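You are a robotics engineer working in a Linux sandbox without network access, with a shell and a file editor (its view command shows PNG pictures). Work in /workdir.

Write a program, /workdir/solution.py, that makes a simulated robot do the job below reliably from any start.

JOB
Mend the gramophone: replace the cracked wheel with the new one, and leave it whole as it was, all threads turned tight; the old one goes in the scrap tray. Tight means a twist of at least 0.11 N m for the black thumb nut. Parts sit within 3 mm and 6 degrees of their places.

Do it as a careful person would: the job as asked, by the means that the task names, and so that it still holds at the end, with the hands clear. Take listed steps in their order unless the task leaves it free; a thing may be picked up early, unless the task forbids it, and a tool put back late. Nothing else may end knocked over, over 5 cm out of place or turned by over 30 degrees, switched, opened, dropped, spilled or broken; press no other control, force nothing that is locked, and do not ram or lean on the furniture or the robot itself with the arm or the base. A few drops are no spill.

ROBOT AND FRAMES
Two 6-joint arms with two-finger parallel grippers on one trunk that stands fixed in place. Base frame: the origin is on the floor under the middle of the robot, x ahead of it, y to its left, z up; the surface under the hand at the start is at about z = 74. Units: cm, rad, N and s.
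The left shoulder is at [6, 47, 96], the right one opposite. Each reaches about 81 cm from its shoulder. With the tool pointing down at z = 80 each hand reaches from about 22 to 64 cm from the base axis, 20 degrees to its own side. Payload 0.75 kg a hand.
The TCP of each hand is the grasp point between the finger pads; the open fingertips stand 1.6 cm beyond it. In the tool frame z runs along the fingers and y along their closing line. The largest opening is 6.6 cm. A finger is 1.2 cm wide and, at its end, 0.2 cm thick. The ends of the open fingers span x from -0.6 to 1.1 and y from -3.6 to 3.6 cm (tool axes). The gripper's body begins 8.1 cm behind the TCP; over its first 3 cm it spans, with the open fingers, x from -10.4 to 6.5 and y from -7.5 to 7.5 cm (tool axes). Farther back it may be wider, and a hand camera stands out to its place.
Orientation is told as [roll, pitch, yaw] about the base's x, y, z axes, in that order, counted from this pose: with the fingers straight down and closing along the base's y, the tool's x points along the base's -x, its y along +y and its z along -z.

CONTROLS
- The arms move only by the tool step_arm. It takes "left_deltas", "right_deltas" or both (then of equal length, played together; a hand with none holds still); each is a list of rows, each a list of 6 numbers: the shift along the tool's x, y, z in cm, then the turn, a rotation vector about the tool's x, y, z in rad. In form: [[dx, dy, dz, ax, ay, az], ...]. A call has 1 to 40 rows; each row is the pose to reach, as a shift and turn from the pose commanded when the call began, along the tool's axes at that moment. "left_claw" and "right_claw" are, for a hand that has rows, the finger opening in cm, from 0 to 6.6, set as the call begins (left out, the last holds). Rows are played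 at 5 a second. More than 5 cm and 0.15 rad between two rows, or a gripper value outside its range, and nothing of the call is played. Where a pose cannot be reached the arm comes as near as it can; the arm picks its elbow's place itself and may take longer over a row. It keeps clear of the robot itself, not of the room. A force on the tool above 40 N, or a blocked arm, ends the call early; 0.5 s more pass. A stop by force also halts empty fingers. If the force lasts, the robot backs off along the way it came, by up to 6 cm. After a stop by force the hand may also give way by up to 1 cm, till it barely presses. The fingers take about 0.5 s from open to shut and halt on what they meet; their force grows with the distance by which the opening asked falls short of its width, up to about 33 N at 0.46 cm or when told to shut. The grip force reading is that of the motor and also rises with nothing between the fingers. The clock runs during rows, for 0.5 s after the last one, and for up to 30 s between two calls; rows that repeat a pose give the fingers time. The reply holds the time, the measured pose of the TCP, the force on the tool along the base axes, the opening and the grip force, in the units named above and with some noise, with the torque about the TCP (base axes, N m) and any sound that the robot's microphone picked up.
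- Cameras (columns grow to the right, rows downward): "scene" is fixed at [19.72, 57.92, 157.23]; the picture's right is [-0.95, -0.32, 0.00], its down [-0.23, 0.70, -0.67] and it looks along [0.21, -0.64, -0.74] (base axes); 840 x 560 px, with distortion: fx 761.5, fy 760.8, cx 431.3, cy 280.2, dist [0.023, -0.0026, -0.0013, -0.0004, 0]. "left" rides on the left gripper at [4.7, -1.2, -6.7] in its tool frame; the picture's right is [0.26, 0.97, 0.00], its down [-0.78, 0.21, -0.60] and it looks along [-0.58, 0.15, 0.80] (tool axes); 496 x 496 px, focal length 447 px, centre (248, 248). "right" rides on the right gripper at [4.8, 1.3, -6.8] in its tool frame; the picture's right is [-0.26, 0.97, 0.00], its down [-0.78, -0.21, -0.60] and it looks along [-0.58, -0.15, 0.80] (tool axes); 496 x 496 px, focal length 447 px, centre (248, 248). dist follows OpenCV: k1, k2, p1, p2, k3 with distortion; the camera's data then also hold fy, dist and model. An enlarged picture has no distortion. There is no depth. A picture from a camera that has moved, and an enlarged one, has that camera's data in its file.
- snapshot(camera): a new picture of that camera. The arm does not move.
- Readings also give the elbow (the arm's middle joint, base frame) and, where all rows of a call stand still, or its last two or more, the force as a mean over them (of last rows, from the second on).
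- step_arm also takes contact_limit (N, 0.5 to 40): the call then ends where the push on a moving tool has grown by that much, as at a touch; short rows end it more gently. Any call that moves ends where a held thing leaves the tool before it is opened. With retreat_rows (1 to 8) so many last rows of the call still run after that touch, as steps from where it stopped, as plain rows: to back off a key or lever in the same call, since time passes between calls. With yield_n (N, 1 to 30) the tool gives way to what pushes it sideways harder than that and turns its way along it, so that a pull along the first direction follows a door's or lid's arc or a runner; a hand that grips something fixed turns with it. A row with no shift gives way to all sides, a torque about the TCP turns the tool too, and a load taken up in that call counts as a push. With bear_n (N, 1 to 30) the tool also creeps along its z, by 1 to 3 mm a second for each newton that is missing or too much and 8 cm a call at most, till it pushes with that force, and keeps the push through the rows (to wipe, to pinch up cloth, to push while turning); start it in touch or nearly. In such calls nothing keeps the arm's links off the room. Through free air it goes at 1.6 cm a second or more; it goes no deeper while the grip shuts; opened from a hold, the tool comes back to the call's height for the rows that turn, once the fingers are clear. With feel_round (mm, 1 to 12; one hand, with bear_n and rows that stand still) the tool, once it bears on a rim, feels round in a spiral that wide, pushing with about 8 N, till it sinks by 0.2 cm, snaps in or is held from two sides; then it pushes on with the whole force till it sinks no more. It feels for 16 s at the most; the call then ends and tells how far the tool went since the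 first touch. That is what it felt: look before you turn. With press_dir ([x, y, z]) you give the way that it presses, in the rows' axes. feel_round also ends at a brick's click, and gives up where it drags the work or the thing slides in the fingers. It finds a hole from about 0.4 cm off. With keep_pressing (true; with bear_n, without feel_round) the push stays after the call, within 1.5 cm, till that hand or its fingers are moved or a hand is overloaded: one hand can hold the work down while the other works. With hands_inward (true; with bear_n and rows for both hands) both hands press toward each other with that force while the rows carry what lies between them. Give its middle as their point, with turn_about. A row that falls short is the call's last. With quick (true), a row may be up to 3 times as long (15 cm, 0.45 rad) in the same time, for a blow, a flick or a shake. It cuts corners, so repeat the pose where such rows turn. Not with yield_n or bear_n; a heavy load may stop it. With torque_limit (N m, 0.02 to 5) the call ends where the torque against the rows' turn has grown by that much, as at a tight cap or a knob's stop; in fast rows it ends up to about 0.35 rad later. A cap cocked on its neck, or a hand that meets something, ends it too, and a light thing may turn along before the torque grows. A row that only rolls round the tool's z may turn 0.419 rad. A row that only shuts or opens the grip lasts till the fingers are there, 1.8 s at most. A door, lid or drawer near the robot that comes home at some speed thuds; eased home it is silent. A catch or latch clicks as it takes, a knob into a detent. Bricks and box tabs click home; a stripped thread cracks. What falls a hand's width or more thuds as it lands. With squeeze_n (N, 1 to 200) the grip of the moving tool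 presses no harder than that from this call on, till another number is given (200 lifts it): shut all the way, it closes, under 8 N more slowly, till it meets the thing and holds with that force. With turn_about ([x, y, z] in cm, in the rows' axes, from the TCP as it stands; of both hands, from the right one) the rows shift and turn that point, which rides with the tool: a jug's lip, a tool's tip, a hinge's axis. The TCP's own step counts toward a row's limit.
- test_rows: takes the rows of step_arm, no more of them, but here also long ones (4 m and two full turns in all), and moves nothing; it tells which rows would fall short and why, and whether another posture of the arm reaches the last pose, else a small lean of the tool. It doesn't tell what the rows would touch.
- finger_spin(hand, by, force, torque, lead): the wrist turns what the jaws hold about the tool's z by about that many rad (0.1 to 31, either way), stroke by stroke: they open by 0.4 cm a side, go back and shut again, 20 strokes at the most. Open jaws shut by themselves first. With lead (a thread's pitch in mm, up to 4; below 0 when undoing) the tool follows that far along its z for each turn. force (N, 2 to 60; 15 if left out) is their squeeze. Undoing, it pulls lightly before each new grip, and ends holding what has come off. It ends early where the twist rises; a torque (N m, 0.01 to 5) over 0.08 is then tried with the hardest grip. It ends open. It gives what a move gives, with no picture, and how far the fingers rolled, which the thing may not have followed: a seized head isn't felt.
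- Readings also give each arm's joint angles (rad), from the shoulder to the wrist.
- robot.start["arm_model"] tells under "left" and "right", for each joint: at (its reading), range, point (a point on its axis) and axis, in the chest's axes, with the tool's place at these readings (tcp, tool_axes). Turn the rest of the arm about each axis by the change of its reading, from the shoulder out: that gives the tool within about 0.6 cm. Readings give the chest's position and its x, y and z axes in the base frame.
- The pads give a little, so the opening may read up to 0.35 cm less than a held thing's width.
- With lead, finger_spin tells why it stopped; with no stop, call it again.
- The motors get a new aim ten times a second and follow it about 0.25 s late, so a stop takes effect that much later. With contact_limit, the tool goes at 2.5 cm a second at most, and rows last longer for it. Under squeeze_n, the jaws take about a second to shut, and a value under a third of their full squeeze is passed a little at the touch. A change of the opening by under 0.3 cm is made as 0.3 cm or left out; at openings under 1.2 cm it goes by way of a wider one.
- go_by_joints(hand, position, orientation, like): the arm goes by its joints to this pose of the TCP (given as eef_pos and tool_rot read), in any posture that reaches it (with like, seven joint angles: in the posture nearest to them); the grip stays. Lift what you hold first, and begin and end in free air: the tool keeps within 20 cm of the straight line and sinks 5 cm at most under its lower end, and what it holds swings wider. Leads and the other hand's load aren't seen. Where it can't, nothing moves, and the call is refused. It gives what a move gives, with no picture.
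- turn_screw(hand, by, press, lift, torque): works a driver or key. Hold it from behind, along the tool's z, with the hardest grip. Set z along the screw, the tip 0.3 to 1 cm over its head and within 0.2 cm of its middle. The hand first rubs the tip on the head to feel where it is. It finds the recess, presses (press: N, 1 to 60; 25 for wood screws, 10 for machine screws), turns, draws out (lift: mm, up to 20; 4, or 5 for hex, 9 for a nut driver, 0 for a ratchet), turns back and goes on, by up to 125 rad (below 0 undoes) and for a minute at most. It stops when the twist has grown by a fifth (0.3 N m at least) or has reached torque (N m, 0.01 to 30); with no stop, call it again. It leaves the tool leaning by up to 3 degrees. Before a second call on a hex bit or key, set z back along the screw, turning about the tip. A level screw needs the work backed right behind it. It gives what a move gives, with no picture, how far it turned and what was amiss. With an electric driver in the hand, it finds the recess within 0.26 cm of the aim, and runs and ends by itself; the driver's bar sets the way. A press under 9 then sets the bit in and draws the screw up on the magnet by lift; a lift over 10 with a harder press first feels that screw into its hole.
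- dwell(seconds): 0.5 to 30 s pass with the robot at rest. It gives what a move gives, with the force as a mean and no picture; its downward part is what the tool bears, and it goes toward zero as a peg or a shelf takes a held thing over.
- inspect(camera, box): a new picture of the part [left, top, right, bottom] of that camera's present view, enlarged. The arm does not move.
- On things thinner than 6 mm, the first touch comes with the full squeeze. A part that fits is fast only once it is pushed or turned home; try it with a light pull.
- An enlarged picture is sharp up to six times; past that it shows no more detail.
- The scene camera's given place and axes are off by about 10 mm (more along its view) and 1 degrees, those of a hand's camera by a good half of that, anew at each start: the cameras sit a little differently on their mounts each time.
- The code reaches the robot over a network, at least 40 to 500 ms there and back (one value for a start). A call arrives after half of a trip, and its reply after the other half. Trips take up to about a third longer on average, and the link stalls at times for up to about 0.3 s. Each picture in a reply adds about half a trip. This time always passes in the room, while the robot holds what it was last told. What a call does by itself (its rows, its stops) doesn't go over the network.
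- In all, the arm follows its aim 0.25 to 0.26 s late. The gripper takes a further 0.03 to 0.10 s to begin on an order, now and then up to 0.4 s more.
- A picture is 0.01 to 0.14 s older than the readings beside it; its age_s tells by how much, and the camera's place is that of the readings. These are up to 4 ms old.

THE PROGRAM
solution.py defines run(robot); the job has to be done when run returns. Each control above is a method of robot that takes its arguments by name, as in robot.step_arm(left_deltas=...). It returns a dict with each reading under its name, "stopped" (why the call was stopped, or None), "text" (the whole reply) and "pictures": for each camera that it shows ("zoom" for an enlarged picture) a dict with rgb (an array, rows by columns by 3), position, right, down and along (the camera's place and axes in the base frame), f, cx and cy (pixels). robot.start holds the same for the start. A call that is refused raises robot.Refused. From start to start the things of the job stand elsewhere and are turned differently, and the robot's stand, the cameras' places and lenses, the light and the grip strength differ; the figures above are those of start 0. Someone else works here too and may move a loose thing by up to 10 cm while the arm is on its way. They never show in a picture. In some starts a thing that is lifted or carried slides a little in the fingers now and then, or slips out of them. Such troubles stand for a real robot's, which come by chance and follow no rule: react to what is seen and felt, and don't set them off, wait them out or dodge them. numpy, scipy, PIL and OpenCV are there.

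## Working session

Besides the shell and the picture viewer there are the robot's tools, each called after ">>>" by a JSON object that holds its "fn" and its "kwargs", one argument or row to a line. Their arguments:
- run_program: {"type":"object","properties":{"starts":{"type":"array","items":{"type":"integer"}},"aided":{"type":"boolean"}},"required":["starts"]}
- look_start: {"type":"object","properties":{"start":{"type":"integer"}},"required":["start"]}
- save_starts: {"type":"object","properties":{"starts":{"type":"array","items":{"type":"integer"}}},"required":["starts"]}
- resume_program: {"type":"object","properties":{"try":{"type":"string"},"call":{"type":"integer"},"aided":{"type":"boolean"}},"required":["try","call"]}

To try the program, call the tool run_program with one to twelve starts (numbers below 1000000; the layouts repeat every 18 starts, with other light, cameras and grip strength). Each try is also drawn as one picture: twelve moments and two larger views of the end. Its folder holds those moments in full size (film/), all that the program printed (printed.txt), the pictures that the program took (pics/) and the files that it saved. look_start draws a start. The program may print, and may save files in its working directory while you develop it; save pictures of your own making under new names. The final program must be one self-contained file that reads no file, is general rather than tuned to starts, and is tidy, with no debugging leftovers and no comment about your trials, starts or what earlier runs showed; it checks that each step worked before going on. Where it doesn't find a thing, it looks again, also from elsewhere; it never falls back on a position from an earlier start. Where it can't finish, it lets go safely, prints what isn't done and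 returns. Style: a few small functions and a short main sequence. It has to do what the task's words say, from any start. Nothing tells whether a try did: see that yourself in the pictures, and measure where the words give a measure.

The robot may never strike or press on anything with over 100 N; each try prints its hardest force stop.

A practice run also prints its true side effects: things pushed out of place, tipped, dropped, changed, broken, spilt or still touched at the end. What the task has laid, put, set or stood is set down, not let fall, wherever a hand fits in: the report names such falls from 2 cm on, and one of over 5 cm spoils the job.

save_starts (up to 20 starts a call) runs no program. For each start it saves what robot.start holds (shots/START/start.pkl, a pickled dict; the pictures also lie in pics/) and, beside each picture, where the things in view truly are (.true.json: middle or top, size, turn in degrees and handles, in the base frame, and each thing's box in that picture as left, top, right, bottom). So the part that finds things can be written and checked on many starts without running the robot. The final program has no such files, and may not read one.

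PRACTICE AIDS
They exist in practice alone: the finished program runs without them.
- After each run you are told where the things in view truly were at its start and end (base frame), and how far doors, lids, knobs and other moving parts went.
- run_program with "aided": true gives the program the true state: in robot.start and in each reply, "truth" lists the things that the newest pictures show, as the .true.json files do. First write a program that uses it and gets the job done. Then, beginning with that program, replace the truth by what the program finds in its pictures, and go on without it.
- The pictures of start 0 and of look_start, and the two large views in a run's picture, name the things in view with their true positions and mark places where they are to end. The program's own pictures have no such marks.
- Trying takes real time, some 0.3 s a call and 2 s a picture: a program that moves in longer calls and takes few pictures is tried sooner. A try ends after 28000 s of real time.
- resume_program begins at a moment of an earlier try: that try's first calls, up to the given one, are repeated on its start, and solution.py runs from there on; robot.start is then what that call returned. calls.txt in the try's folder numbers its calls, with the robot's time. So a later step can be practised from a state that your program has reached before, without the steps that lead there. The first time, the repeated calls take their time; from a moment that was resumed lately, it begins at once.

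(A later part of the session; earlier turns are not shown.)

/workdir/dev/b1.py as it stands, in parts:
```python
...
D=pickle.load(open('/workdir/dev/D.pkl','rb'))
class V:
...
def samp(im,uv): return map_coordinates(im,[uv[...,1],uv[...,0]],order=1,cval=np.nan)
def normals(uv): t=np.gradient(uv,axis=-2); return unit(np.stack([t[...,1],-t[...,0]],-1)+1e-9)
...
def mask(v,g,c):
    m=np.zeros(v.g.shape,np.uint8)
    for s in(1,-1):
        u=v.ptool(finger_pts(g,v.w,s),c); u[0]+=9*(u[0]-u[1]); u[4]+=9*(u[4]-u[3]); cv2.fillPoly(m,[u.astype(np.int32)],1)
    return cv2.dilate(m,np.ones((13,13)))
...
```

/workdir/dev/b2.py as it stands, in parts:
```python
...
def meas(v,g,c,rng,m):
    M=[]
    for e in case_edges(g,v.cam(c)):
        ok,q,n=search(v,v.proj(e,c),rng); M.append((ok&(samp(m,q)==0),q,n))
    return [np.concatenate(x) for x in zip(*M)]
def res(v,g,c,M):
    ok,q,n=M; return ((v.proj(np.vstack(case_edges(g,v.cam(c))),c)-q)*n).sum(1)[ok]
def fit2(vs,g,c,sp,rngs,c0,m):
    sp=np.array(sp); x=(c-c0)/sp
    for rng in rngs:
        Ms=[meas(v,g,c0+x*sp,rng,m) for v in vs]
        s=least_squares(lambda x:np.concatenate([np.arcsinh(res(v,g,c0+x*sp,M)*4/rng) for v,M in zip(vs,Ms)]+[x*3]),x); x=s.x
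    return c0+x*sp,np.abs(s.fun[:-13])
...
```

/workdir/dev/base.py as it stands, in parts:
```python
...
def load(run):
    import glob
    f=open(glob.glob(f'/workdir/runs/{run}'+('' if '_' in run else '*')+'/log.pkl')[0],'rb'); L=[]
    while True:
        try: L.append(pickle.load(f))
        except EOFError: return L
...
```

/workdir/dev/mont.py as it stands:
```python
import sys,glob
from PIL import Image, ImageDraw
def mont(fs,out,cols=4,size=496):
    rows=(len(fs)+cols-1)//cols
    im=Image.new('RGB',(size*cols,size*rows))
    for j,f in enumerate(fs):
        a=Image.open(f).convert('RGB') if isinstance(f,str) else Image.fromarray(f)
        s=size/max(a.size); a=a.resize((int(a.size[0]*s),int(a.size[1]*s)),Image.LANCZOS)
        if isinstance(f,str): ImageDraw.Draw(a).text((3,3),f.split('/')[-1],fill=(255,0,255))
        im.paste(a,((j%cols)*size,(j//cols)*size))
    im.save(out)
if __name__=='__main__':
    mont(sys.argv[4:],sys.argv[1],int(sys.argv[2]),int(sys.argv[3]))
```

View /workdir/pics/m.png

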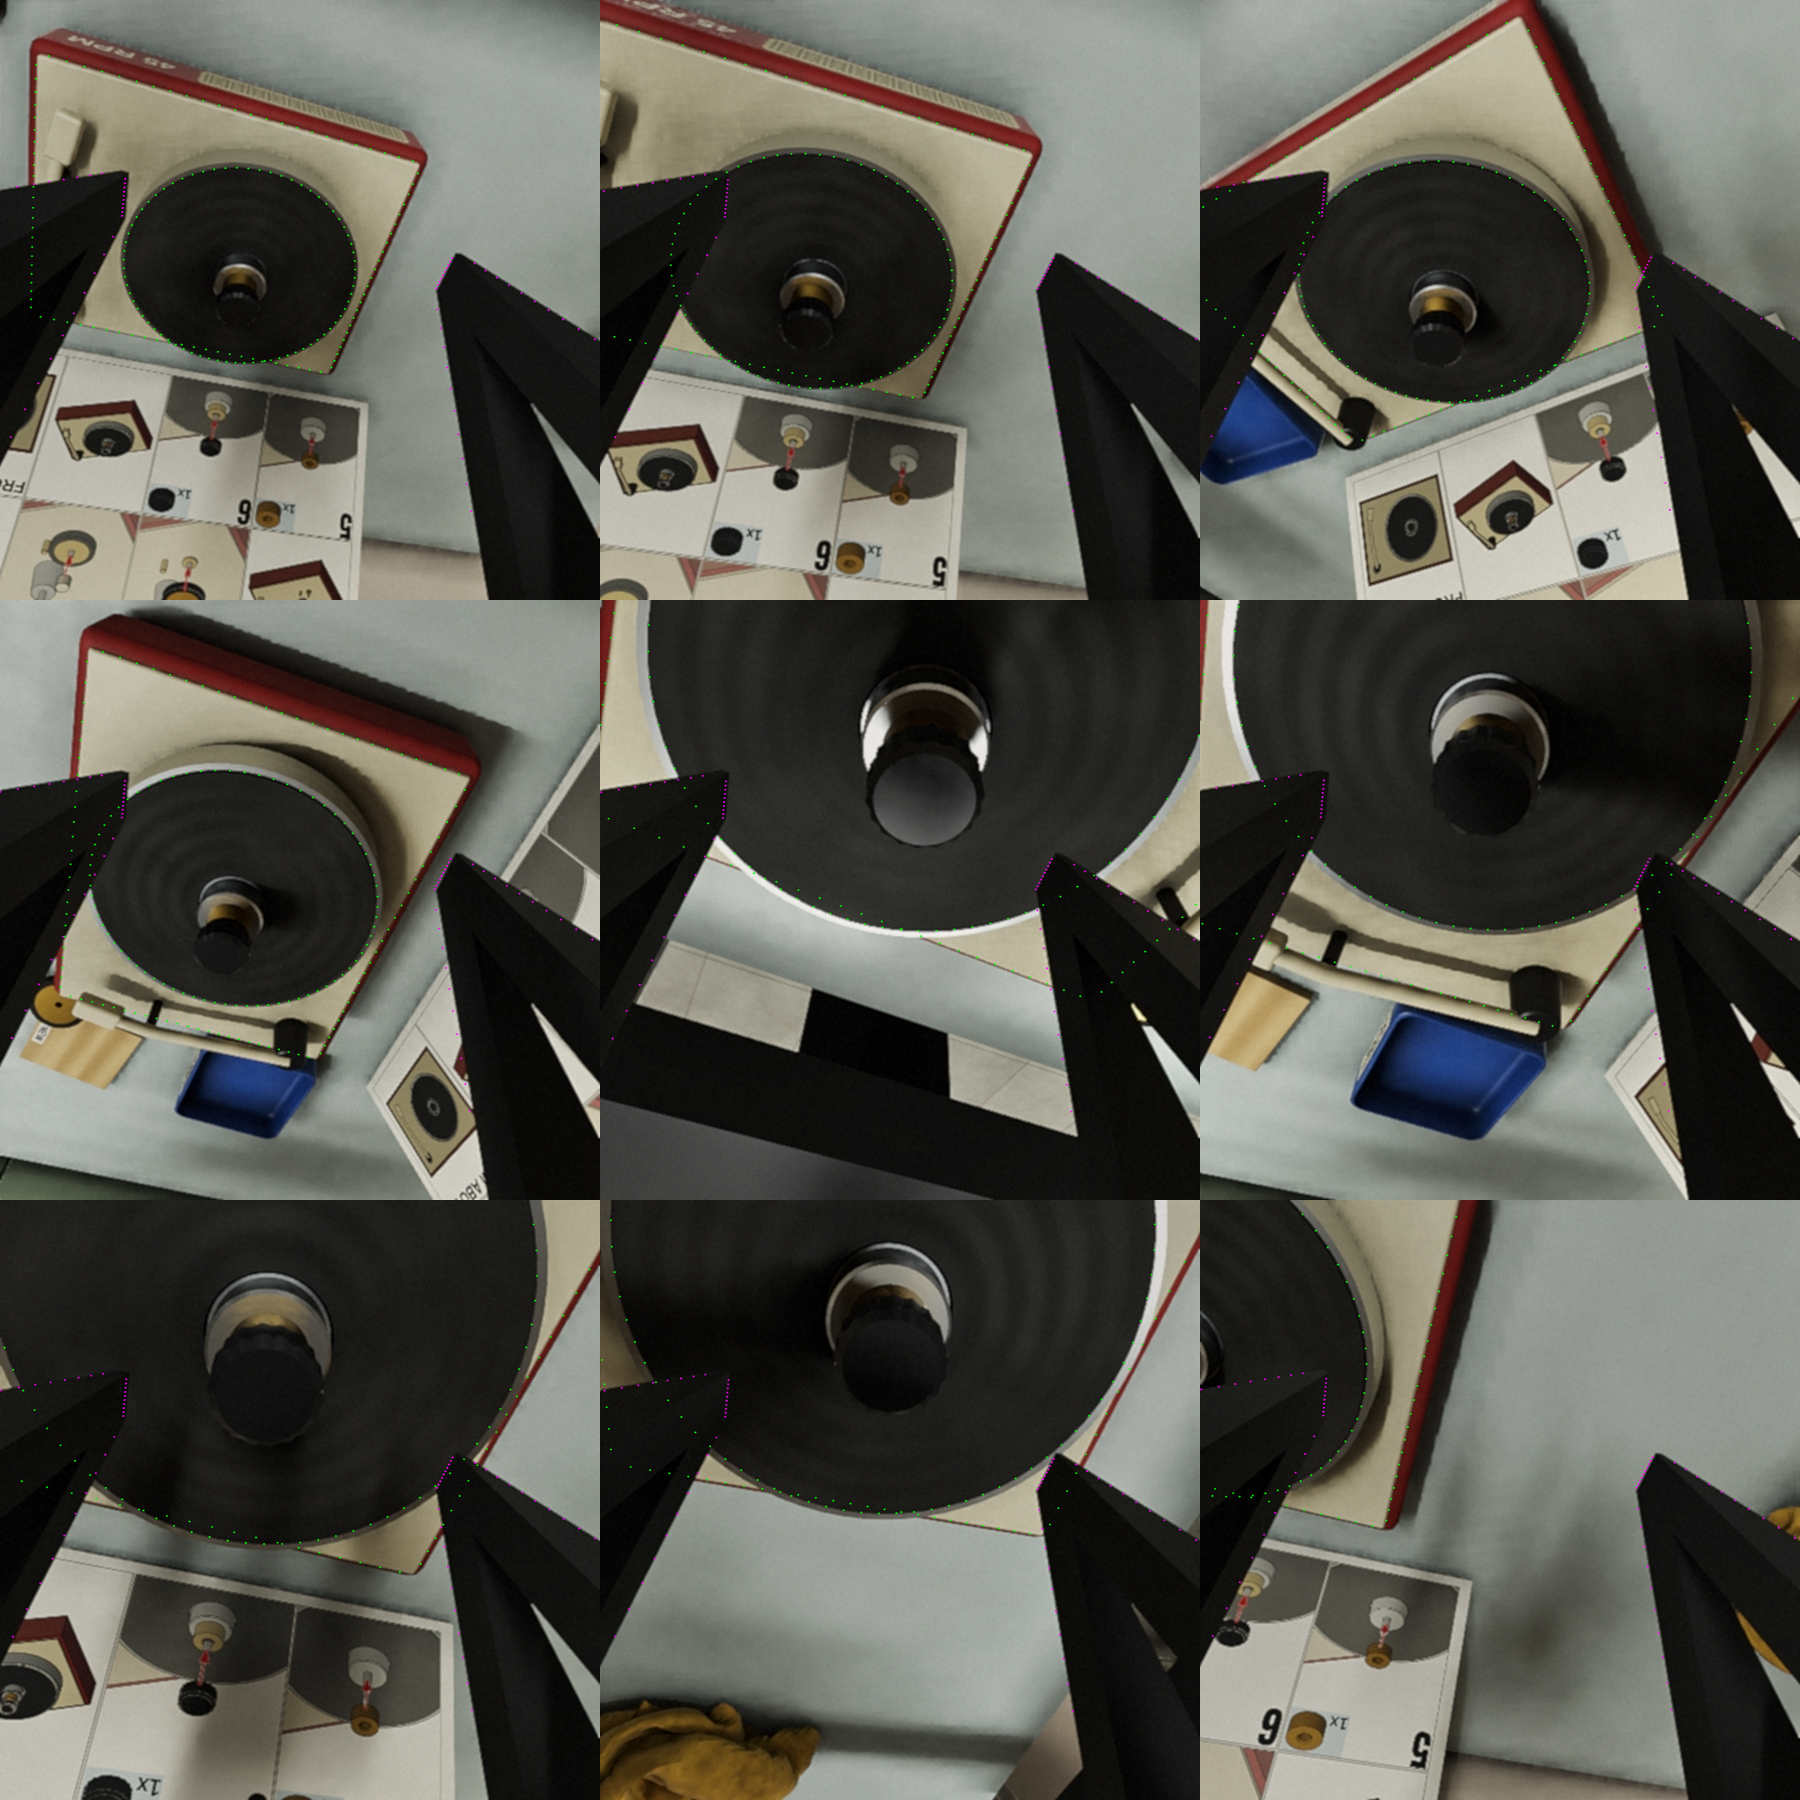

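```bash
cd /workdir/dev; python3 - <<'E'
from b1 import *
ims=[]
for j,box in ((4,(50,0,200,150)),(4,(280,80,430,230)),(2,(250,60,400,210)),(2,(200,220,350,370)),(7,(346,0,496,150)),(7,(250,200,400,350)),(9,(100,100,250,250)),(5,(0,0,150,150))):
    a=D[0][j][2]['rgb'][box[1]:box[3],box[0]:box[2]]; ims.append(cv2.resize((255*(a/255.)**.6).astype(np.uint8),(480,480),interpolation=cv2.INTER_CUBIC))
mont(ims,'../pics/m.png',4,480)
print([(D[s][j][2]['f'],D[s][j][2]['cx'],D[s][j][2]['cy']) for s in D for j in (0,1)]); print({k:v for k,v in D[0][4][2].items() if k!='rgb'}); print(D[0][4][3])
E
```

```text
[(447.1, 248.0, 248.0), (447.1, 248.0, 248.0), (447.1, 248.0, 248.0), (447.1, 248.0, 248.0), (447.1, 248.0, 248.0), (447.1, 248.0, 248.0), (447.1, 248.0, 248.0), (447.1, 248.0, 248.0), (447.1, 248.0, 248.0), (447.1, 248.0, 248.0), (447.1, 248.0, 248.0), (447.1, 248.0, 248.0), (447.1, 248.0, 248.0), (447.1, 248.0, 248.0), (447.1, 248.0, 248.0), (447.1, 248.0, 248.0)]
{'position': array([ 42.57,  33.25, 106.43]), 'right': array([ 0.962,  0.274, -0.008]), 'down': array([ 0.225, -0.772,  0.594]), 'along': array([ 0.157, -0.573, -0.804]), 'f': 447.1, 'cx': 248.0, 'cy': 248.0, 'age_s': 0.036}
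[{'name': 'new wheel', 'centre': [31.9, -6.3, 75.2], 'size': [5.1, 5.0, 1.0], 'yaw': -52.0, 'tilt': 17, 'foot_top_z': [73.7, 76.7]}, {'name': 'gramophone platter', 'centre': [43.5, 15.5, 82.6], 'size': [16.9, 16.9, 4.0], 'yaw': -90.0, 'tilt': 0, 'foot_top_z': [80.6, 84.6]}, {'name': 'brass spacer', 'centre': [43.5, 15.5, 85.2], 'size': [2.4, 2.3, 1.2], 'yaw': -90.0, 'tilt': 0, 'foot_top_z': [84.6, 85.8]}, {'name': 'black thumb nut', 'centre': [43.5, 15.5, 86.7], 'size': [2.8, 2.8, 1.6], 'yaw': -90.0, 'tilt': 0, 'foot_top_z': [85.9, 87.5]}, {'name': 'scrap tray inside', 'top': [50.1, -11.4, 74.4], 'size': [11.0, 10.0], 'yaw': -95.0}, {'name': 'red portable gramophone', 'centre': [43.5, 13.0, 80.4], 'size': [27.0, 22.0, 12.8], 'yaw': -90.0, 'tilt': 0, 'foot_top_z': [74.0, 86.7]}, {'name': 'spares board', 'centre': [33.9, -12.7, 74.4], 'size': [10.0, 9.0, 0.9], 'yaw': -105.0, 'tilt': 0, 'foot_top_z': [74.0, 74.9]}, {'name': 'gramophone leaflet', 'centre': [71.2, 12.4, 87.3], 'size': [42.0, 19.3, 26.5], 'yaw': -89.0, 'tilt': 0, 'foot_top_z': [74.0, 100.5]}, {'name': 'scrap tray', 'centre': [50.1, -11.4, 75.5], 'size': [12.0, 11.0, 3.0], 'yaw': -95.0, 'tilt': 0, 'foot_top_z': [74.0, 77.0]}]
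```

View /workdir/pics/m.png

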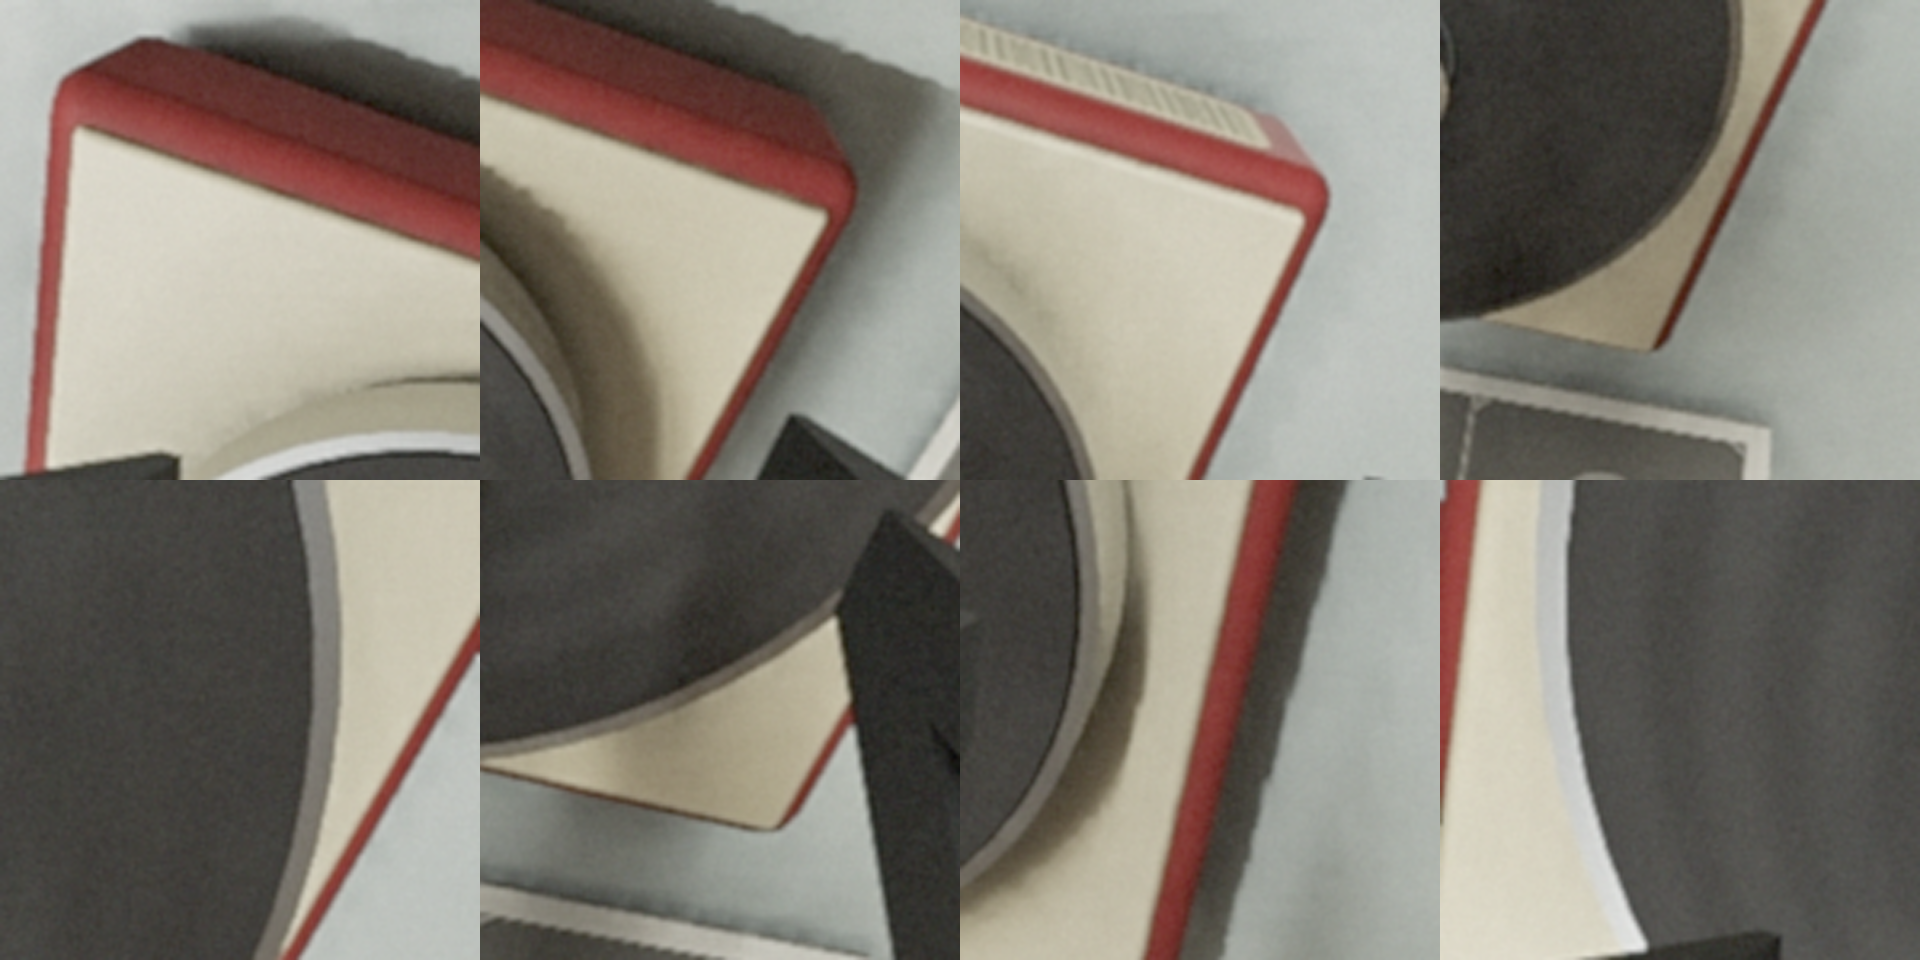

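```bash
cd /workdir/dev; cat > b5.py <<'E'
import b1,b2
from b2 import *
g,cs=pickle.load(open('F.pkl','rb')); C2=pickle.load(open('C2.pkl','rb'))
def search(v,uv,rng):
    n=normals(uv); d=np.arange(-rng-1,rng+1.1,.5); t=n[:,::-1]*[1,-1]
    prof=sum(samp(v.g,uv[:,None]+d[:,None]*n[:,None]+k*t[:,None]) for k in(-2,0,2))/3
    g=np.nan_to_num(prof[:,4:]-prof[:,:-4]); w=g*np.exp(-.5*(d[2:-2]/rng)**2); i=w.argmax(1)
    wt=np.where(abs(np.arange(g.shape[1])-i[:,None])<=4,np.maximum(g-.5*g[np.arange(len(i)),i,None],0),0)+1e-9
    off=(wt*d[2:-2]).sum(1)/wt.sum(1); q=uv+off[:,None]*n
    red=samp((v.rgb[...,0]+5.)/(v.rgb[...,1]+5.),q-2*n)
    return (g.max(1)>10)&~np.isnan(prof).any(1)&(red>1.5),q,n
b2.search=search
ce=b1.case_edges
b2.case_edges=b1.case_edges=lambda g,cam: ce(g,cam)[:4]
from scipy.sparse import lil_matrix
items=[]
SP1=[1,1,1,1e-5,.05,.05,.05]+[1e-6]*6
for s in D:
    S=[t for t in D[s][1][3] if 'platter' in t['name']][0]['centre']
    c0=cs[s,'left'].copy(); c0[:3]=S[0],S[1],74; c=c0.copy(); c[:7]=C2[s][0][:7]
    vs=[V(*D[s][j][:3]) for j in range(1,10)]; m=mask(vs[0],g,c).astype(float)
    c,e=fit2(vs[1:4],g,c,SP1,(20,12,6,3),c0,m); print(s,'wide',c0[:3]-c[:3],np.degrees(c[4:7]),np.median(e)*.75)
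    c2,e=fit2(vs[4:8],g,c,SP1,(20,12,6,3),c0,m); print(s,'near',c0[:3]-c2[:3],np.degrees(c2[4:7]),np.median(e)*.75,len(e))
    c2,e=fit2(vs[4:8],g,c,[1,1,1]+[1e-6]*10,(20,12,6,3),c,m); print(s,'near t',c0[:3]-c2[:3],np.median(e)*.75,len(e))
    for j,v in enumerate(vs[:4]):
        ci,e=fit2([v],g,c,np.array(SP1)*.5,(20,12,6,3),c,m); print('    ',j+1,c0[:3]-ci[:3],np.degrees(ci[4:7]),len(e),(np.median(e)*.75).round(2))
E
time python3 b5.py
```

```text
0 wide [-0.469  0.411  0.519] [0.506 1.632 1.835] 0.3632185766120506
0 near [-0.08   0.652 -0.061] [-0.074  1.87   1.641] 0.17517535008614174 36
0 near t [-0.148  0.471 -0.052] 0.4417200829311524 36
     1 [-0.287  0.485  0.151] [0.95  1.729 1.395] 57 0.09
     2 [-0.426  0.443  0.543] [0.539 1.701 1.589] 47 0.07
     3 [-0.488  0.446  0.515] [0.514 1.655 1.756] 34 0.1
     4 [-0.346  0.496  0.31 ] [0.076 1.774 1.794] 58 0.11
2 wide [ 0.206  0.331 -0.099] [ 2.024 -1.076  1.471] 0.5079078830565881
2 near [-0.006  0.303  0.074] [ 1.453 -1.271  1.734] 0.155466556350285 21
2 near t [0.097 0.119 0.127] 0.4729228569276209 21
     1 [0.08  0.164 0.102] [ 1.786 -1.793  2.055] 50 0.15
     2 [ 0.122  0.247 -0.158] [ 2.049 -1.534  1.733] 41 0.12
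     3 [ 0.19   0.33  -0.101] [ 1.974 -1.023  1.543] 32 0.11
     4 [0.085 0.366 0.127] [ 2.15  -0.884  1.799] 53 0.11
5 wide [-0.166  0.816  0.689] [0.468 3.564 0.73 ] 0.47335035774020945
5 near [-0.014  1.227 -0.029] [-0.838  2.868  0.02 ] 0.34516080218473477 44
5 near t [0.163 0.752 0.067] 0.4442248408881993 45
     1 [-0.179  0.838  0.69 ] [0.775 3.606 0.075] 45 0.05
     2 [-0.159  0.818  0.691] [0.606 3.497 0.337] 46 0.08
     3 [-0.173  0.87   0.687] [0.57  3.568 0.568] 36 0.16
     4 [-0.091  0.829  0.313] [0.066 3.37  0.579] 53 0.14
7 wide [-0.19  -0.776 -0.866] [-3.143  0.631  0.379] 0.5134902843368477
7 near [-0.397 -0.493  0.265] [-4.379 -0.052  0.651] 0.2541477265320119 21
7 near t [-0.085 -0.978  0.433] 0.6386205903073657 22
     1 [-1.341 -0.818  0.097] [-4.418  1.223  0.067] 65 0.23
     2 [-0.143 -0.663 -0.807] [-3.487  1.435  0.926] 47 0.2
     3 [-0.171 -0.758 -0.864] [-3.515  0.534  0.868] 36 0.33
     4 [-0.215 -0.077  0.446] [-3.926 -0.634  0.597] 51 0.25
9 wide [-0.886  0.738 -0.46 ] [-1.896 -0.99   4.077] 0.7064721702947211
9 near [-0.005  0.121 -0.106] [-0.258  0.686  4.157] 0.6096343687574118 61
9 near t [-0.572  0.708 -0.132] 1.1567644583496834 59
     1 [-1.012  0.801 -0.487] [-1.321 -0.425  2.995] 47 0.05
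     2 [-0.818  0.876 -0.394] [-1.648 -0.551  3.072] 46 0.16
     3 [-0.747  0.682 -0.645] [-1.499 -0.717  3.493] 30 0.07
     4 [-0.63  0.56 -0.  ] [-1.031 -0.843  3.773] 59 0.22
13 wide [-0.291 -0.147 -0.582] [-1.673  1.261 -1.472] 0.354568944745609
13 near [-0.154 -0.052 -0.185] [-1.839  0.721 -0.947] 0.26221289830095484 22
13 near t [ 0.066 -0.165 -0.077] 0.37234027782844115 20
     1 [-0.565 -0.329  0.096] [-1.758  1.529 -1.92 ] 63 0.1
     2 [-0.209 -0.075 -0.532] [-1.819  1.553 -1.392] 48 0.12
     3 [-0.288 -0.15  -0.582] [-1.839  1.215 -1.41 ] 31 0.17
     4 [-0.168  0.268  0.264] [-2.045  0.82  -1.436] 58 0.12
16 wide [-0.295  0.763  0.113] [ 0.13   1.826 -0.034] 0.3814447336044025
16 near [ 0.104  0.544 -0.174] [0.471 2.085 0.003] 0.1811070872717508 60
16 near t [ 0.021  0.669 -0.194] 0.40513854702057034 60
     1 [-0.318  0.821  0.115] [ 0.506  1.936 -0.338] 40 0.06
     2 [-0.246  0.81   0.141] [ 0.175  1.984 -0.324] 45 0.09
     3 [-0.282  0.769  0.041] [ 0.148  1.988 -0.185] 30 0.08
     4 [-0.205  0.739  0.242] [ 0.297  1.86  -0.139] 61 0.12
17 wide [-0.198 -0.746 -0.666] [-2.231 -0.242 -0.234] 0.3026981213208193
17 near [ 0.018 -0.342  0.255] [-3.726  0.601  0.786] 0.22201085424760986 19
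17 near t [-0.108 -0.965  0.529] 0.6914533108895208 15
     1 [-1.09  -1.032 -0.17 ] [-2.489  1.092 -0.523] 60 0.11
     2 [-0.312 -0.637 -0.651] [-2.457  0.947  0.215] 47 0.13
     3 [-0.234 -0.743 -0.669] [-2.323 -0.139  0.152] 28 0.1
     4 [-0.028  0.021  0.318] [-3.663 -1.088 -0.057] 61 0.11
real	0m13.487s
user	0m13.595s
sys	0m0.096s
```

```bash
cd /workdir/dev; cat > b6.py <<'E'
import b1,b2
from b2 import *
g,cs=pickle.load(open('F.pkl','rb')); C2=pickle.load(open('C2.pkl','rb'))
s0=b1.search
def search(v,uv,rng):
    if len(uv)>30:
        ok,q,n=s0(v,uv,rng); return ok&(v.p[2]<95),q,n
    n=normals(uv); d=np.arange(-rng-1,rng+1.1,.5); t=n[:,::-1]*[1,-1]
    prof=sum(samp(v.g,uv[:,None]+d[:,None]*n[:,None]+k*t[:,None]) for k in(-2,0,2))/3
    g=np.nan_to_num(prof[:,4:]-prof[:,:-4]); w=g*np.exp(-.5*(d[2:-2]/rng)**2); i=w.argmax(1)
    wt=np.where(abs(np.arange(g.shape[1])-i[:,None])<=4,np.maximum(g-.5*g[np.arange(len(i)),i,None],0),0)+1e-9
    off=(wt*d[2:-2]).sum(1)/wt.sum(1); q=uv+off[:,None]*n
    red=samp((v.rgb[...,0]+5.)/(v.rgb[...,1]+5.),q-1.5*n)
    return (g.max(1)>10)&~np.isnan(prof).any(1)&(red>1.15),q,n
b2.search=search
SP1=[1,1,1,1e-5,.05,.05,.05]+[1e-6]*6
OUT={}
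for s in D:
    S=[t for t in D[s][1][3] if 'platter' in t['name']][0]['centre']
    c0=cs[s,'left'].copy(); c0[:3]=S[0],S[1],74; c=c0.copy(); c[:7]=C2[s][0][:7]
    vs=[V(*D[s][j][:3]) for j in range(1,11)]; m=mask(vs[0],g,c).astype(float)
    K=Kin(load(f'024_start{s}')[0][2]['arm_model']['left'])
    c,e=fit2(vs[1:8],g,c,SP1,(20,12,6,3),c0,m); its=[]
    for j,v in enumerate(vs):
        ci,e=fit2([v],g,c,np.array(SP1)*.5,(20,12,6,3),c,m); M=meas(v,g,ci,3,m)
        v.q=qof(D[s][j+1][1],'left'); v.J=K.fk(v.q)[2]; v.rgb=v.g=v.l=None; its.append((v,M))
    OUT[s]=c0,c,its
pickle.dump(OUT,open('M.pkl','wb'))
E
python3 b6.py; cat > b7.py <<'E'
from b2 import *
g,cs=pickle.load(open('F.pkl','rb')); OUT=pickle.load(open('M.pkl','rb'))
def const(x,v): return np.r_[x[:3],0,x[3:6]*.05,np.zeros(6)]
def joints(x,v):
    d=v.J@(x[3:9]*.05); return np.r_[x[:3]-d[:3],0,d[3:],np.zeros(6)]
def jm(x,v):
    d=v.J@(x[3:9]*.05); return np.r_[x[:3]-d[:3]-v.R@x[9:12]*.5,0,d[3:]+v.R@x[12:15]*.02,np.zeros(6)]
def cm(x,v):
    return np.r_[x[:3]-v.R@x[9:12]*.5,0,x[3:6]*.05+v.R@x[12:15]*.02,np.zeros(6)]
for s,(c0,c,its) in OUT.items():
    for mod in (const,cm,joints,jm):
        f=lambda x:[res(v,g,c0+mod(x,v),M) for v,M in its]
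        o=least_squares(lambda x:np.r_[np.arcsinh(np.concatenate(f(x))),x],np.zeros(15)); x=o.x
        print(s,mod.__name__,round(o.cost),x[:3].round(2),np.degrees(x[3:9]*.05).round(1),(x[9:12]*.5).round(2),np.degrees(x[12:]*.02).round(1),np.array([np.median(abs(r)) for r in f(x)]).round(1))
E
time python3 b7.py 2>/dev/null
```

```text
0 const 320 [-0.08 -0.32 -0.09] [0.9 2.5 2.  0.  0.  0. ] [0. 0. 0.] [0. 0. 0.] [0.9 1.  1.8 2.6 0.9 0.7 0.7 1.1 4.5 nan]
0 cm 178 [-0.28 -0.31 -0.53] [ 0.9  3.3  1.5  0.  -0.   0. ] [ 0.47 -0.26  0.34] [-0.6 -1.3 -0.2] [0.2 0.6 0.3 0.3 0.6 0.4 1.2 0.4 2.8 nan]
0 joints 157 [-0.19 -0.32  1.21] [-0.4 -1.1 -0.7  1.1  2.6  0.9] [0. 0. 0.] [0. 0. 0.] [0.2 0.6 0.9 0.7 0.6 1.3 0.7 0.9 0.7 nan]
0 jm 47 [-0.44 -0.38  0.8 ] [-0.1 -0.5 -0.6  1.   2.4  1.3] [ 0.07 -0.04 -0.27] [ 0.2  0.2 -0. ] [0.2 0.4 0.4 0.4 0.4 0.4 0.3 0.1 0.8 nan]
2 const 266 [0.18 0.05 0.02] [ 2.5 -2.2  1.6  0.   0.   0. ] [0. 0. 0.] [0. 0. 0.] [0.9 0.1 2.5 3.1 0.8 1.2 0.3 1.3 4.3 nan]
2 cm 196 [0.38 0.23 0.3 ] [ 3.2 -3.   0.9  0.  -0.  -0. ] [ 0.    0.39 -0.39] [ 1.4  0.5 -1. ] [0.3 0.5 0.3 0.7 0.5 1.1 0.5 1.2 4.3 nan]
2 joints 83 [-0.08 -0.48  1.29] [ 1.3 -1.  -0.6 -2.5  1.   3.3] [0. 0. 0.] [0. 0. 0.] [0.2 0.3 0.4 0.4 0.5 0.3 0.9 0.7 0.5 nan]
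2 jm 50 [ 0.1  -0.08  0.49] [ 0.9 -0.5 -0.7 -2.4  0.9  2.5] [ 0.07 -0.02  0.3 ] [-0.3  0.  -0.3] [0.1 0.1 0.3 0.3 0.4 0.3 0.4 0.5 0.9 nan]
5 const 407 [-0.46 -0.84  0.02] [0.4 4.5 0.9 0.  0.  0. ] [0. 0. 0.] [0. 0. 0.] [1.4 3.  1.3 2.7 1.5 1.  0.7 1.5 5.8 nan]
5 cm 268 [-0.57 -0.67  0.22] [ 0.9  4.8 -0.2  0.  -0.   0. ] [ 0.44 -0.18 -0.37] [-0.5 -0.9 -0.7] [0.5 1.9 0.5 1.8 0.9 0.5 0.9 0.5 4.2 nan]
5 joints 201 [-0.88 -0.79  1.88] [-0.5 -1.9 -0.1  2.4  3.2 -0.6] [0. 0. 0.] [0. 0. 0.] [0.3 0.4 0.7 0.9 0.4 1.3 0.6 0.9 1.7 nan]
5 jm 67 [-0.92 -0.49  0.6 ] [-0.5 -0.8 -0.4  2.1  3.3 -0.1] [ 0.09 -0.01  0.19] [0.2 0.5 0.2] [0.2 0.2 0.5 0.4 0.3 0.5 0.4 0.1 0.9 nan]
7 const 692 [-0.44 -0.15 -0.25] [-6.3  3.1  1.5  0.   0.   0. ] [0. 0. 0.] [0. 0. 0.] [4.3 1.3 0.9 9.  0.8 0.6 1.  1.  0.9 2.2]
7 cm 495 [ 0.84 -0.5  -0.86] [-7.4 -1.7 -1.8 -0.  -0.  -0. ] [-0.75 -0.44  0.39] [-1.4  3.7 -2.2] [0.7 1.7 2.8 0.9 0.9 0.8 1.1 0.9 3.7 5.9]
7 joints 181 [ 1.43 -0.45 -0.19] [-1.2 -0.7  1.1  3.7 -3.8 -0.8] [0. 0. 0.] [0. 0. 0.] [0.2 0.4 0.8 2.1 0.5 0.7 1.  0.5 0.3 0.3]
7 jm 96 [ 1.48 -0.41 -0.24] [-1.1 -0.3 -0.   3.5 -3.  -0.5] [ 0.01 -0.06  0.14] [0.1 0.5 0.1] [0.1 0.2 0.3 0.6 0.9 0.2 1.  0.3 0.7 0.4]
9 const 420 [-0.19 -0.24  0.13] [-0.5  1.4  3.9  0.   0.   0. ] [0. 0. 0.] [0. 0. 0.] [1.  1.3 2.  1.9 1.5 1.1 0.8 1.6 0.5 2.2]
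9 cm 162 [-0.14 -0.28 -0.56] [-0.9  1.2  3.  -0.   0.   0. ] [ 0.12 -0.15  0.51] [-0.6  0.4 -0.7] [0.8 0.9 0.5 0.5 0.2 0.1 0.7 0.4 0.5 1.2]
9 joints 279 [-0.16 -0.65  2.24] [-0.1 -2.1 -0.3  1.2  1.2  3.2] [0. 0. 0.] [0. 0. 0.] [0.8 0.7 0.7 1.8 1.4 0.6 0.3 1.2 0.4 3.8]
9 jm 91 [-0.1  -0.4   0.65] [-0.2 -0.9 -0.1  1.1  0.5  2.7] [ 0.11 -0.06  0.15] [-0.3  0.3 -0.4] [0.2 0.3 0.3 0.6 0.4 0.3 0.4 0.3 1.1 0.7]
13 const 555 [ 0.1  -0.21 -0.02] [-2.8  1.  -1.7  0.   0.   0. ] [0. 0. 0.] [0. 0. 0.] [0.6 2.1 1.1 2.1 1.5 1.1 0.9 1.2 2.  6.4]
13 cm 255 [ 0.01 -0.38 -0.01] [-3.4  1.2 -2.5  0.  -0.  -0. ] [-0.1  -0.42 -0.33] [-0.9  1.4 -1.1] [0.9 1.  2.8 0.3 0.6 0.4 1.1 0.9 0.2 5.7]
13 joints 277 [1.53 0.29 1.22] [-2.1 -0.1 -2.4  2.1  1.3 -3.9] [0. 0. 0.] [0. 0. 0.] [0.3 0.5 1.7 0.8 1.  1.9 0.8 1.  1.5 1.7]
13 jm 50 [ 0.43 -0.34  0.87] [-0.6 -0.4 -0.7  1.9  0.1 -2.1] [ 0.11  0.02 -0.53] [0.7 0.3 0.4] [0.2 0.2 0.3 0.4 0.3 0.2 0.4 0.2 0.7 0.3]
16 const 323 [-0.17 -0.47  0.12] [0.8 2.5 0.1 0.  0.  0. ] [0. 0. 0.] [0. 0. 0.] [1.2 1.9 0.9 0.7 0.9 0.5 0.5 1.1 3.9 nan]
16 cm 166 [-0.35 -0.34  0.75] [ 1.1  3.1  1.7 -0.   0.   0. ] [ 0.51 -0.15 -0.93] [-0.1 -0.9  1.7] [0.7 0.5 0.5 0.6 0.6 0.7 0.8 1.1 0.9 nan]
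16 joints 225 [-0.54 -0.66  2.05] [-0.  -2.   0.1  1.1  2.3 -0.7] [0. 0. 0.] [0. 0. 0.] [0.3 0.6 0.7 1.5 0.7 0.8 0.7 0.7 1.2 nan]
16 jm 87 [-0.65 -0.49  0.51] [-0.  -0.9  0.   1.   2.  -0.6] [ 0.15 -0.04  0.23] [ 0.2  0.4 -0.2] [0.1 0.2 0.6 0.6 0.4 0.5 0.4 0.3 0.8 nan]
17 const 765 [ 0.01 -0.12 -0.15] [-5.   0.8  0.4  0.   0.   0. ] [0. 0. 0.] [0. 0. 0.] [2.3 1.  0.8 8.1 2.  3.  0.4 1.1 2.7 1.4]
17 cm 538 [ 0.54 -0.57 -0.48] [-6.7 -1.3 -0.3 -0.  -0.   0. ] [-0.54 -0.41  0.11] [-1.6  3.  -0.7] [1.6 0.6 4.1 0.2 0.6 3.3 1.2 2.5 3.1 1.5]
17 joints 232 [ 0.93 -0.93  0.98] [-0.5 -0.9 -0.6  3.2 -1.5 -0.9] [0. 0. 0.] [0. 0. 0.] [0.6 0.7 0.5 0.7 1.2 3.2 0.4 1.5 0.3 0.6]
17 jm 125 [ 1.06 -0.51  0.55] [-1.  -0.5 -0.7  3.2 -1.5 -1. ] [ 0.08 -0.11 -0.01] [-0.6  0.1  0.4] [0.2 0.2 0.5 0.5 0.3 1.8 0.4 0.4 1.  0.5]
real	0m20.666s
user	0m20.777s
sys	0m0.088s
```

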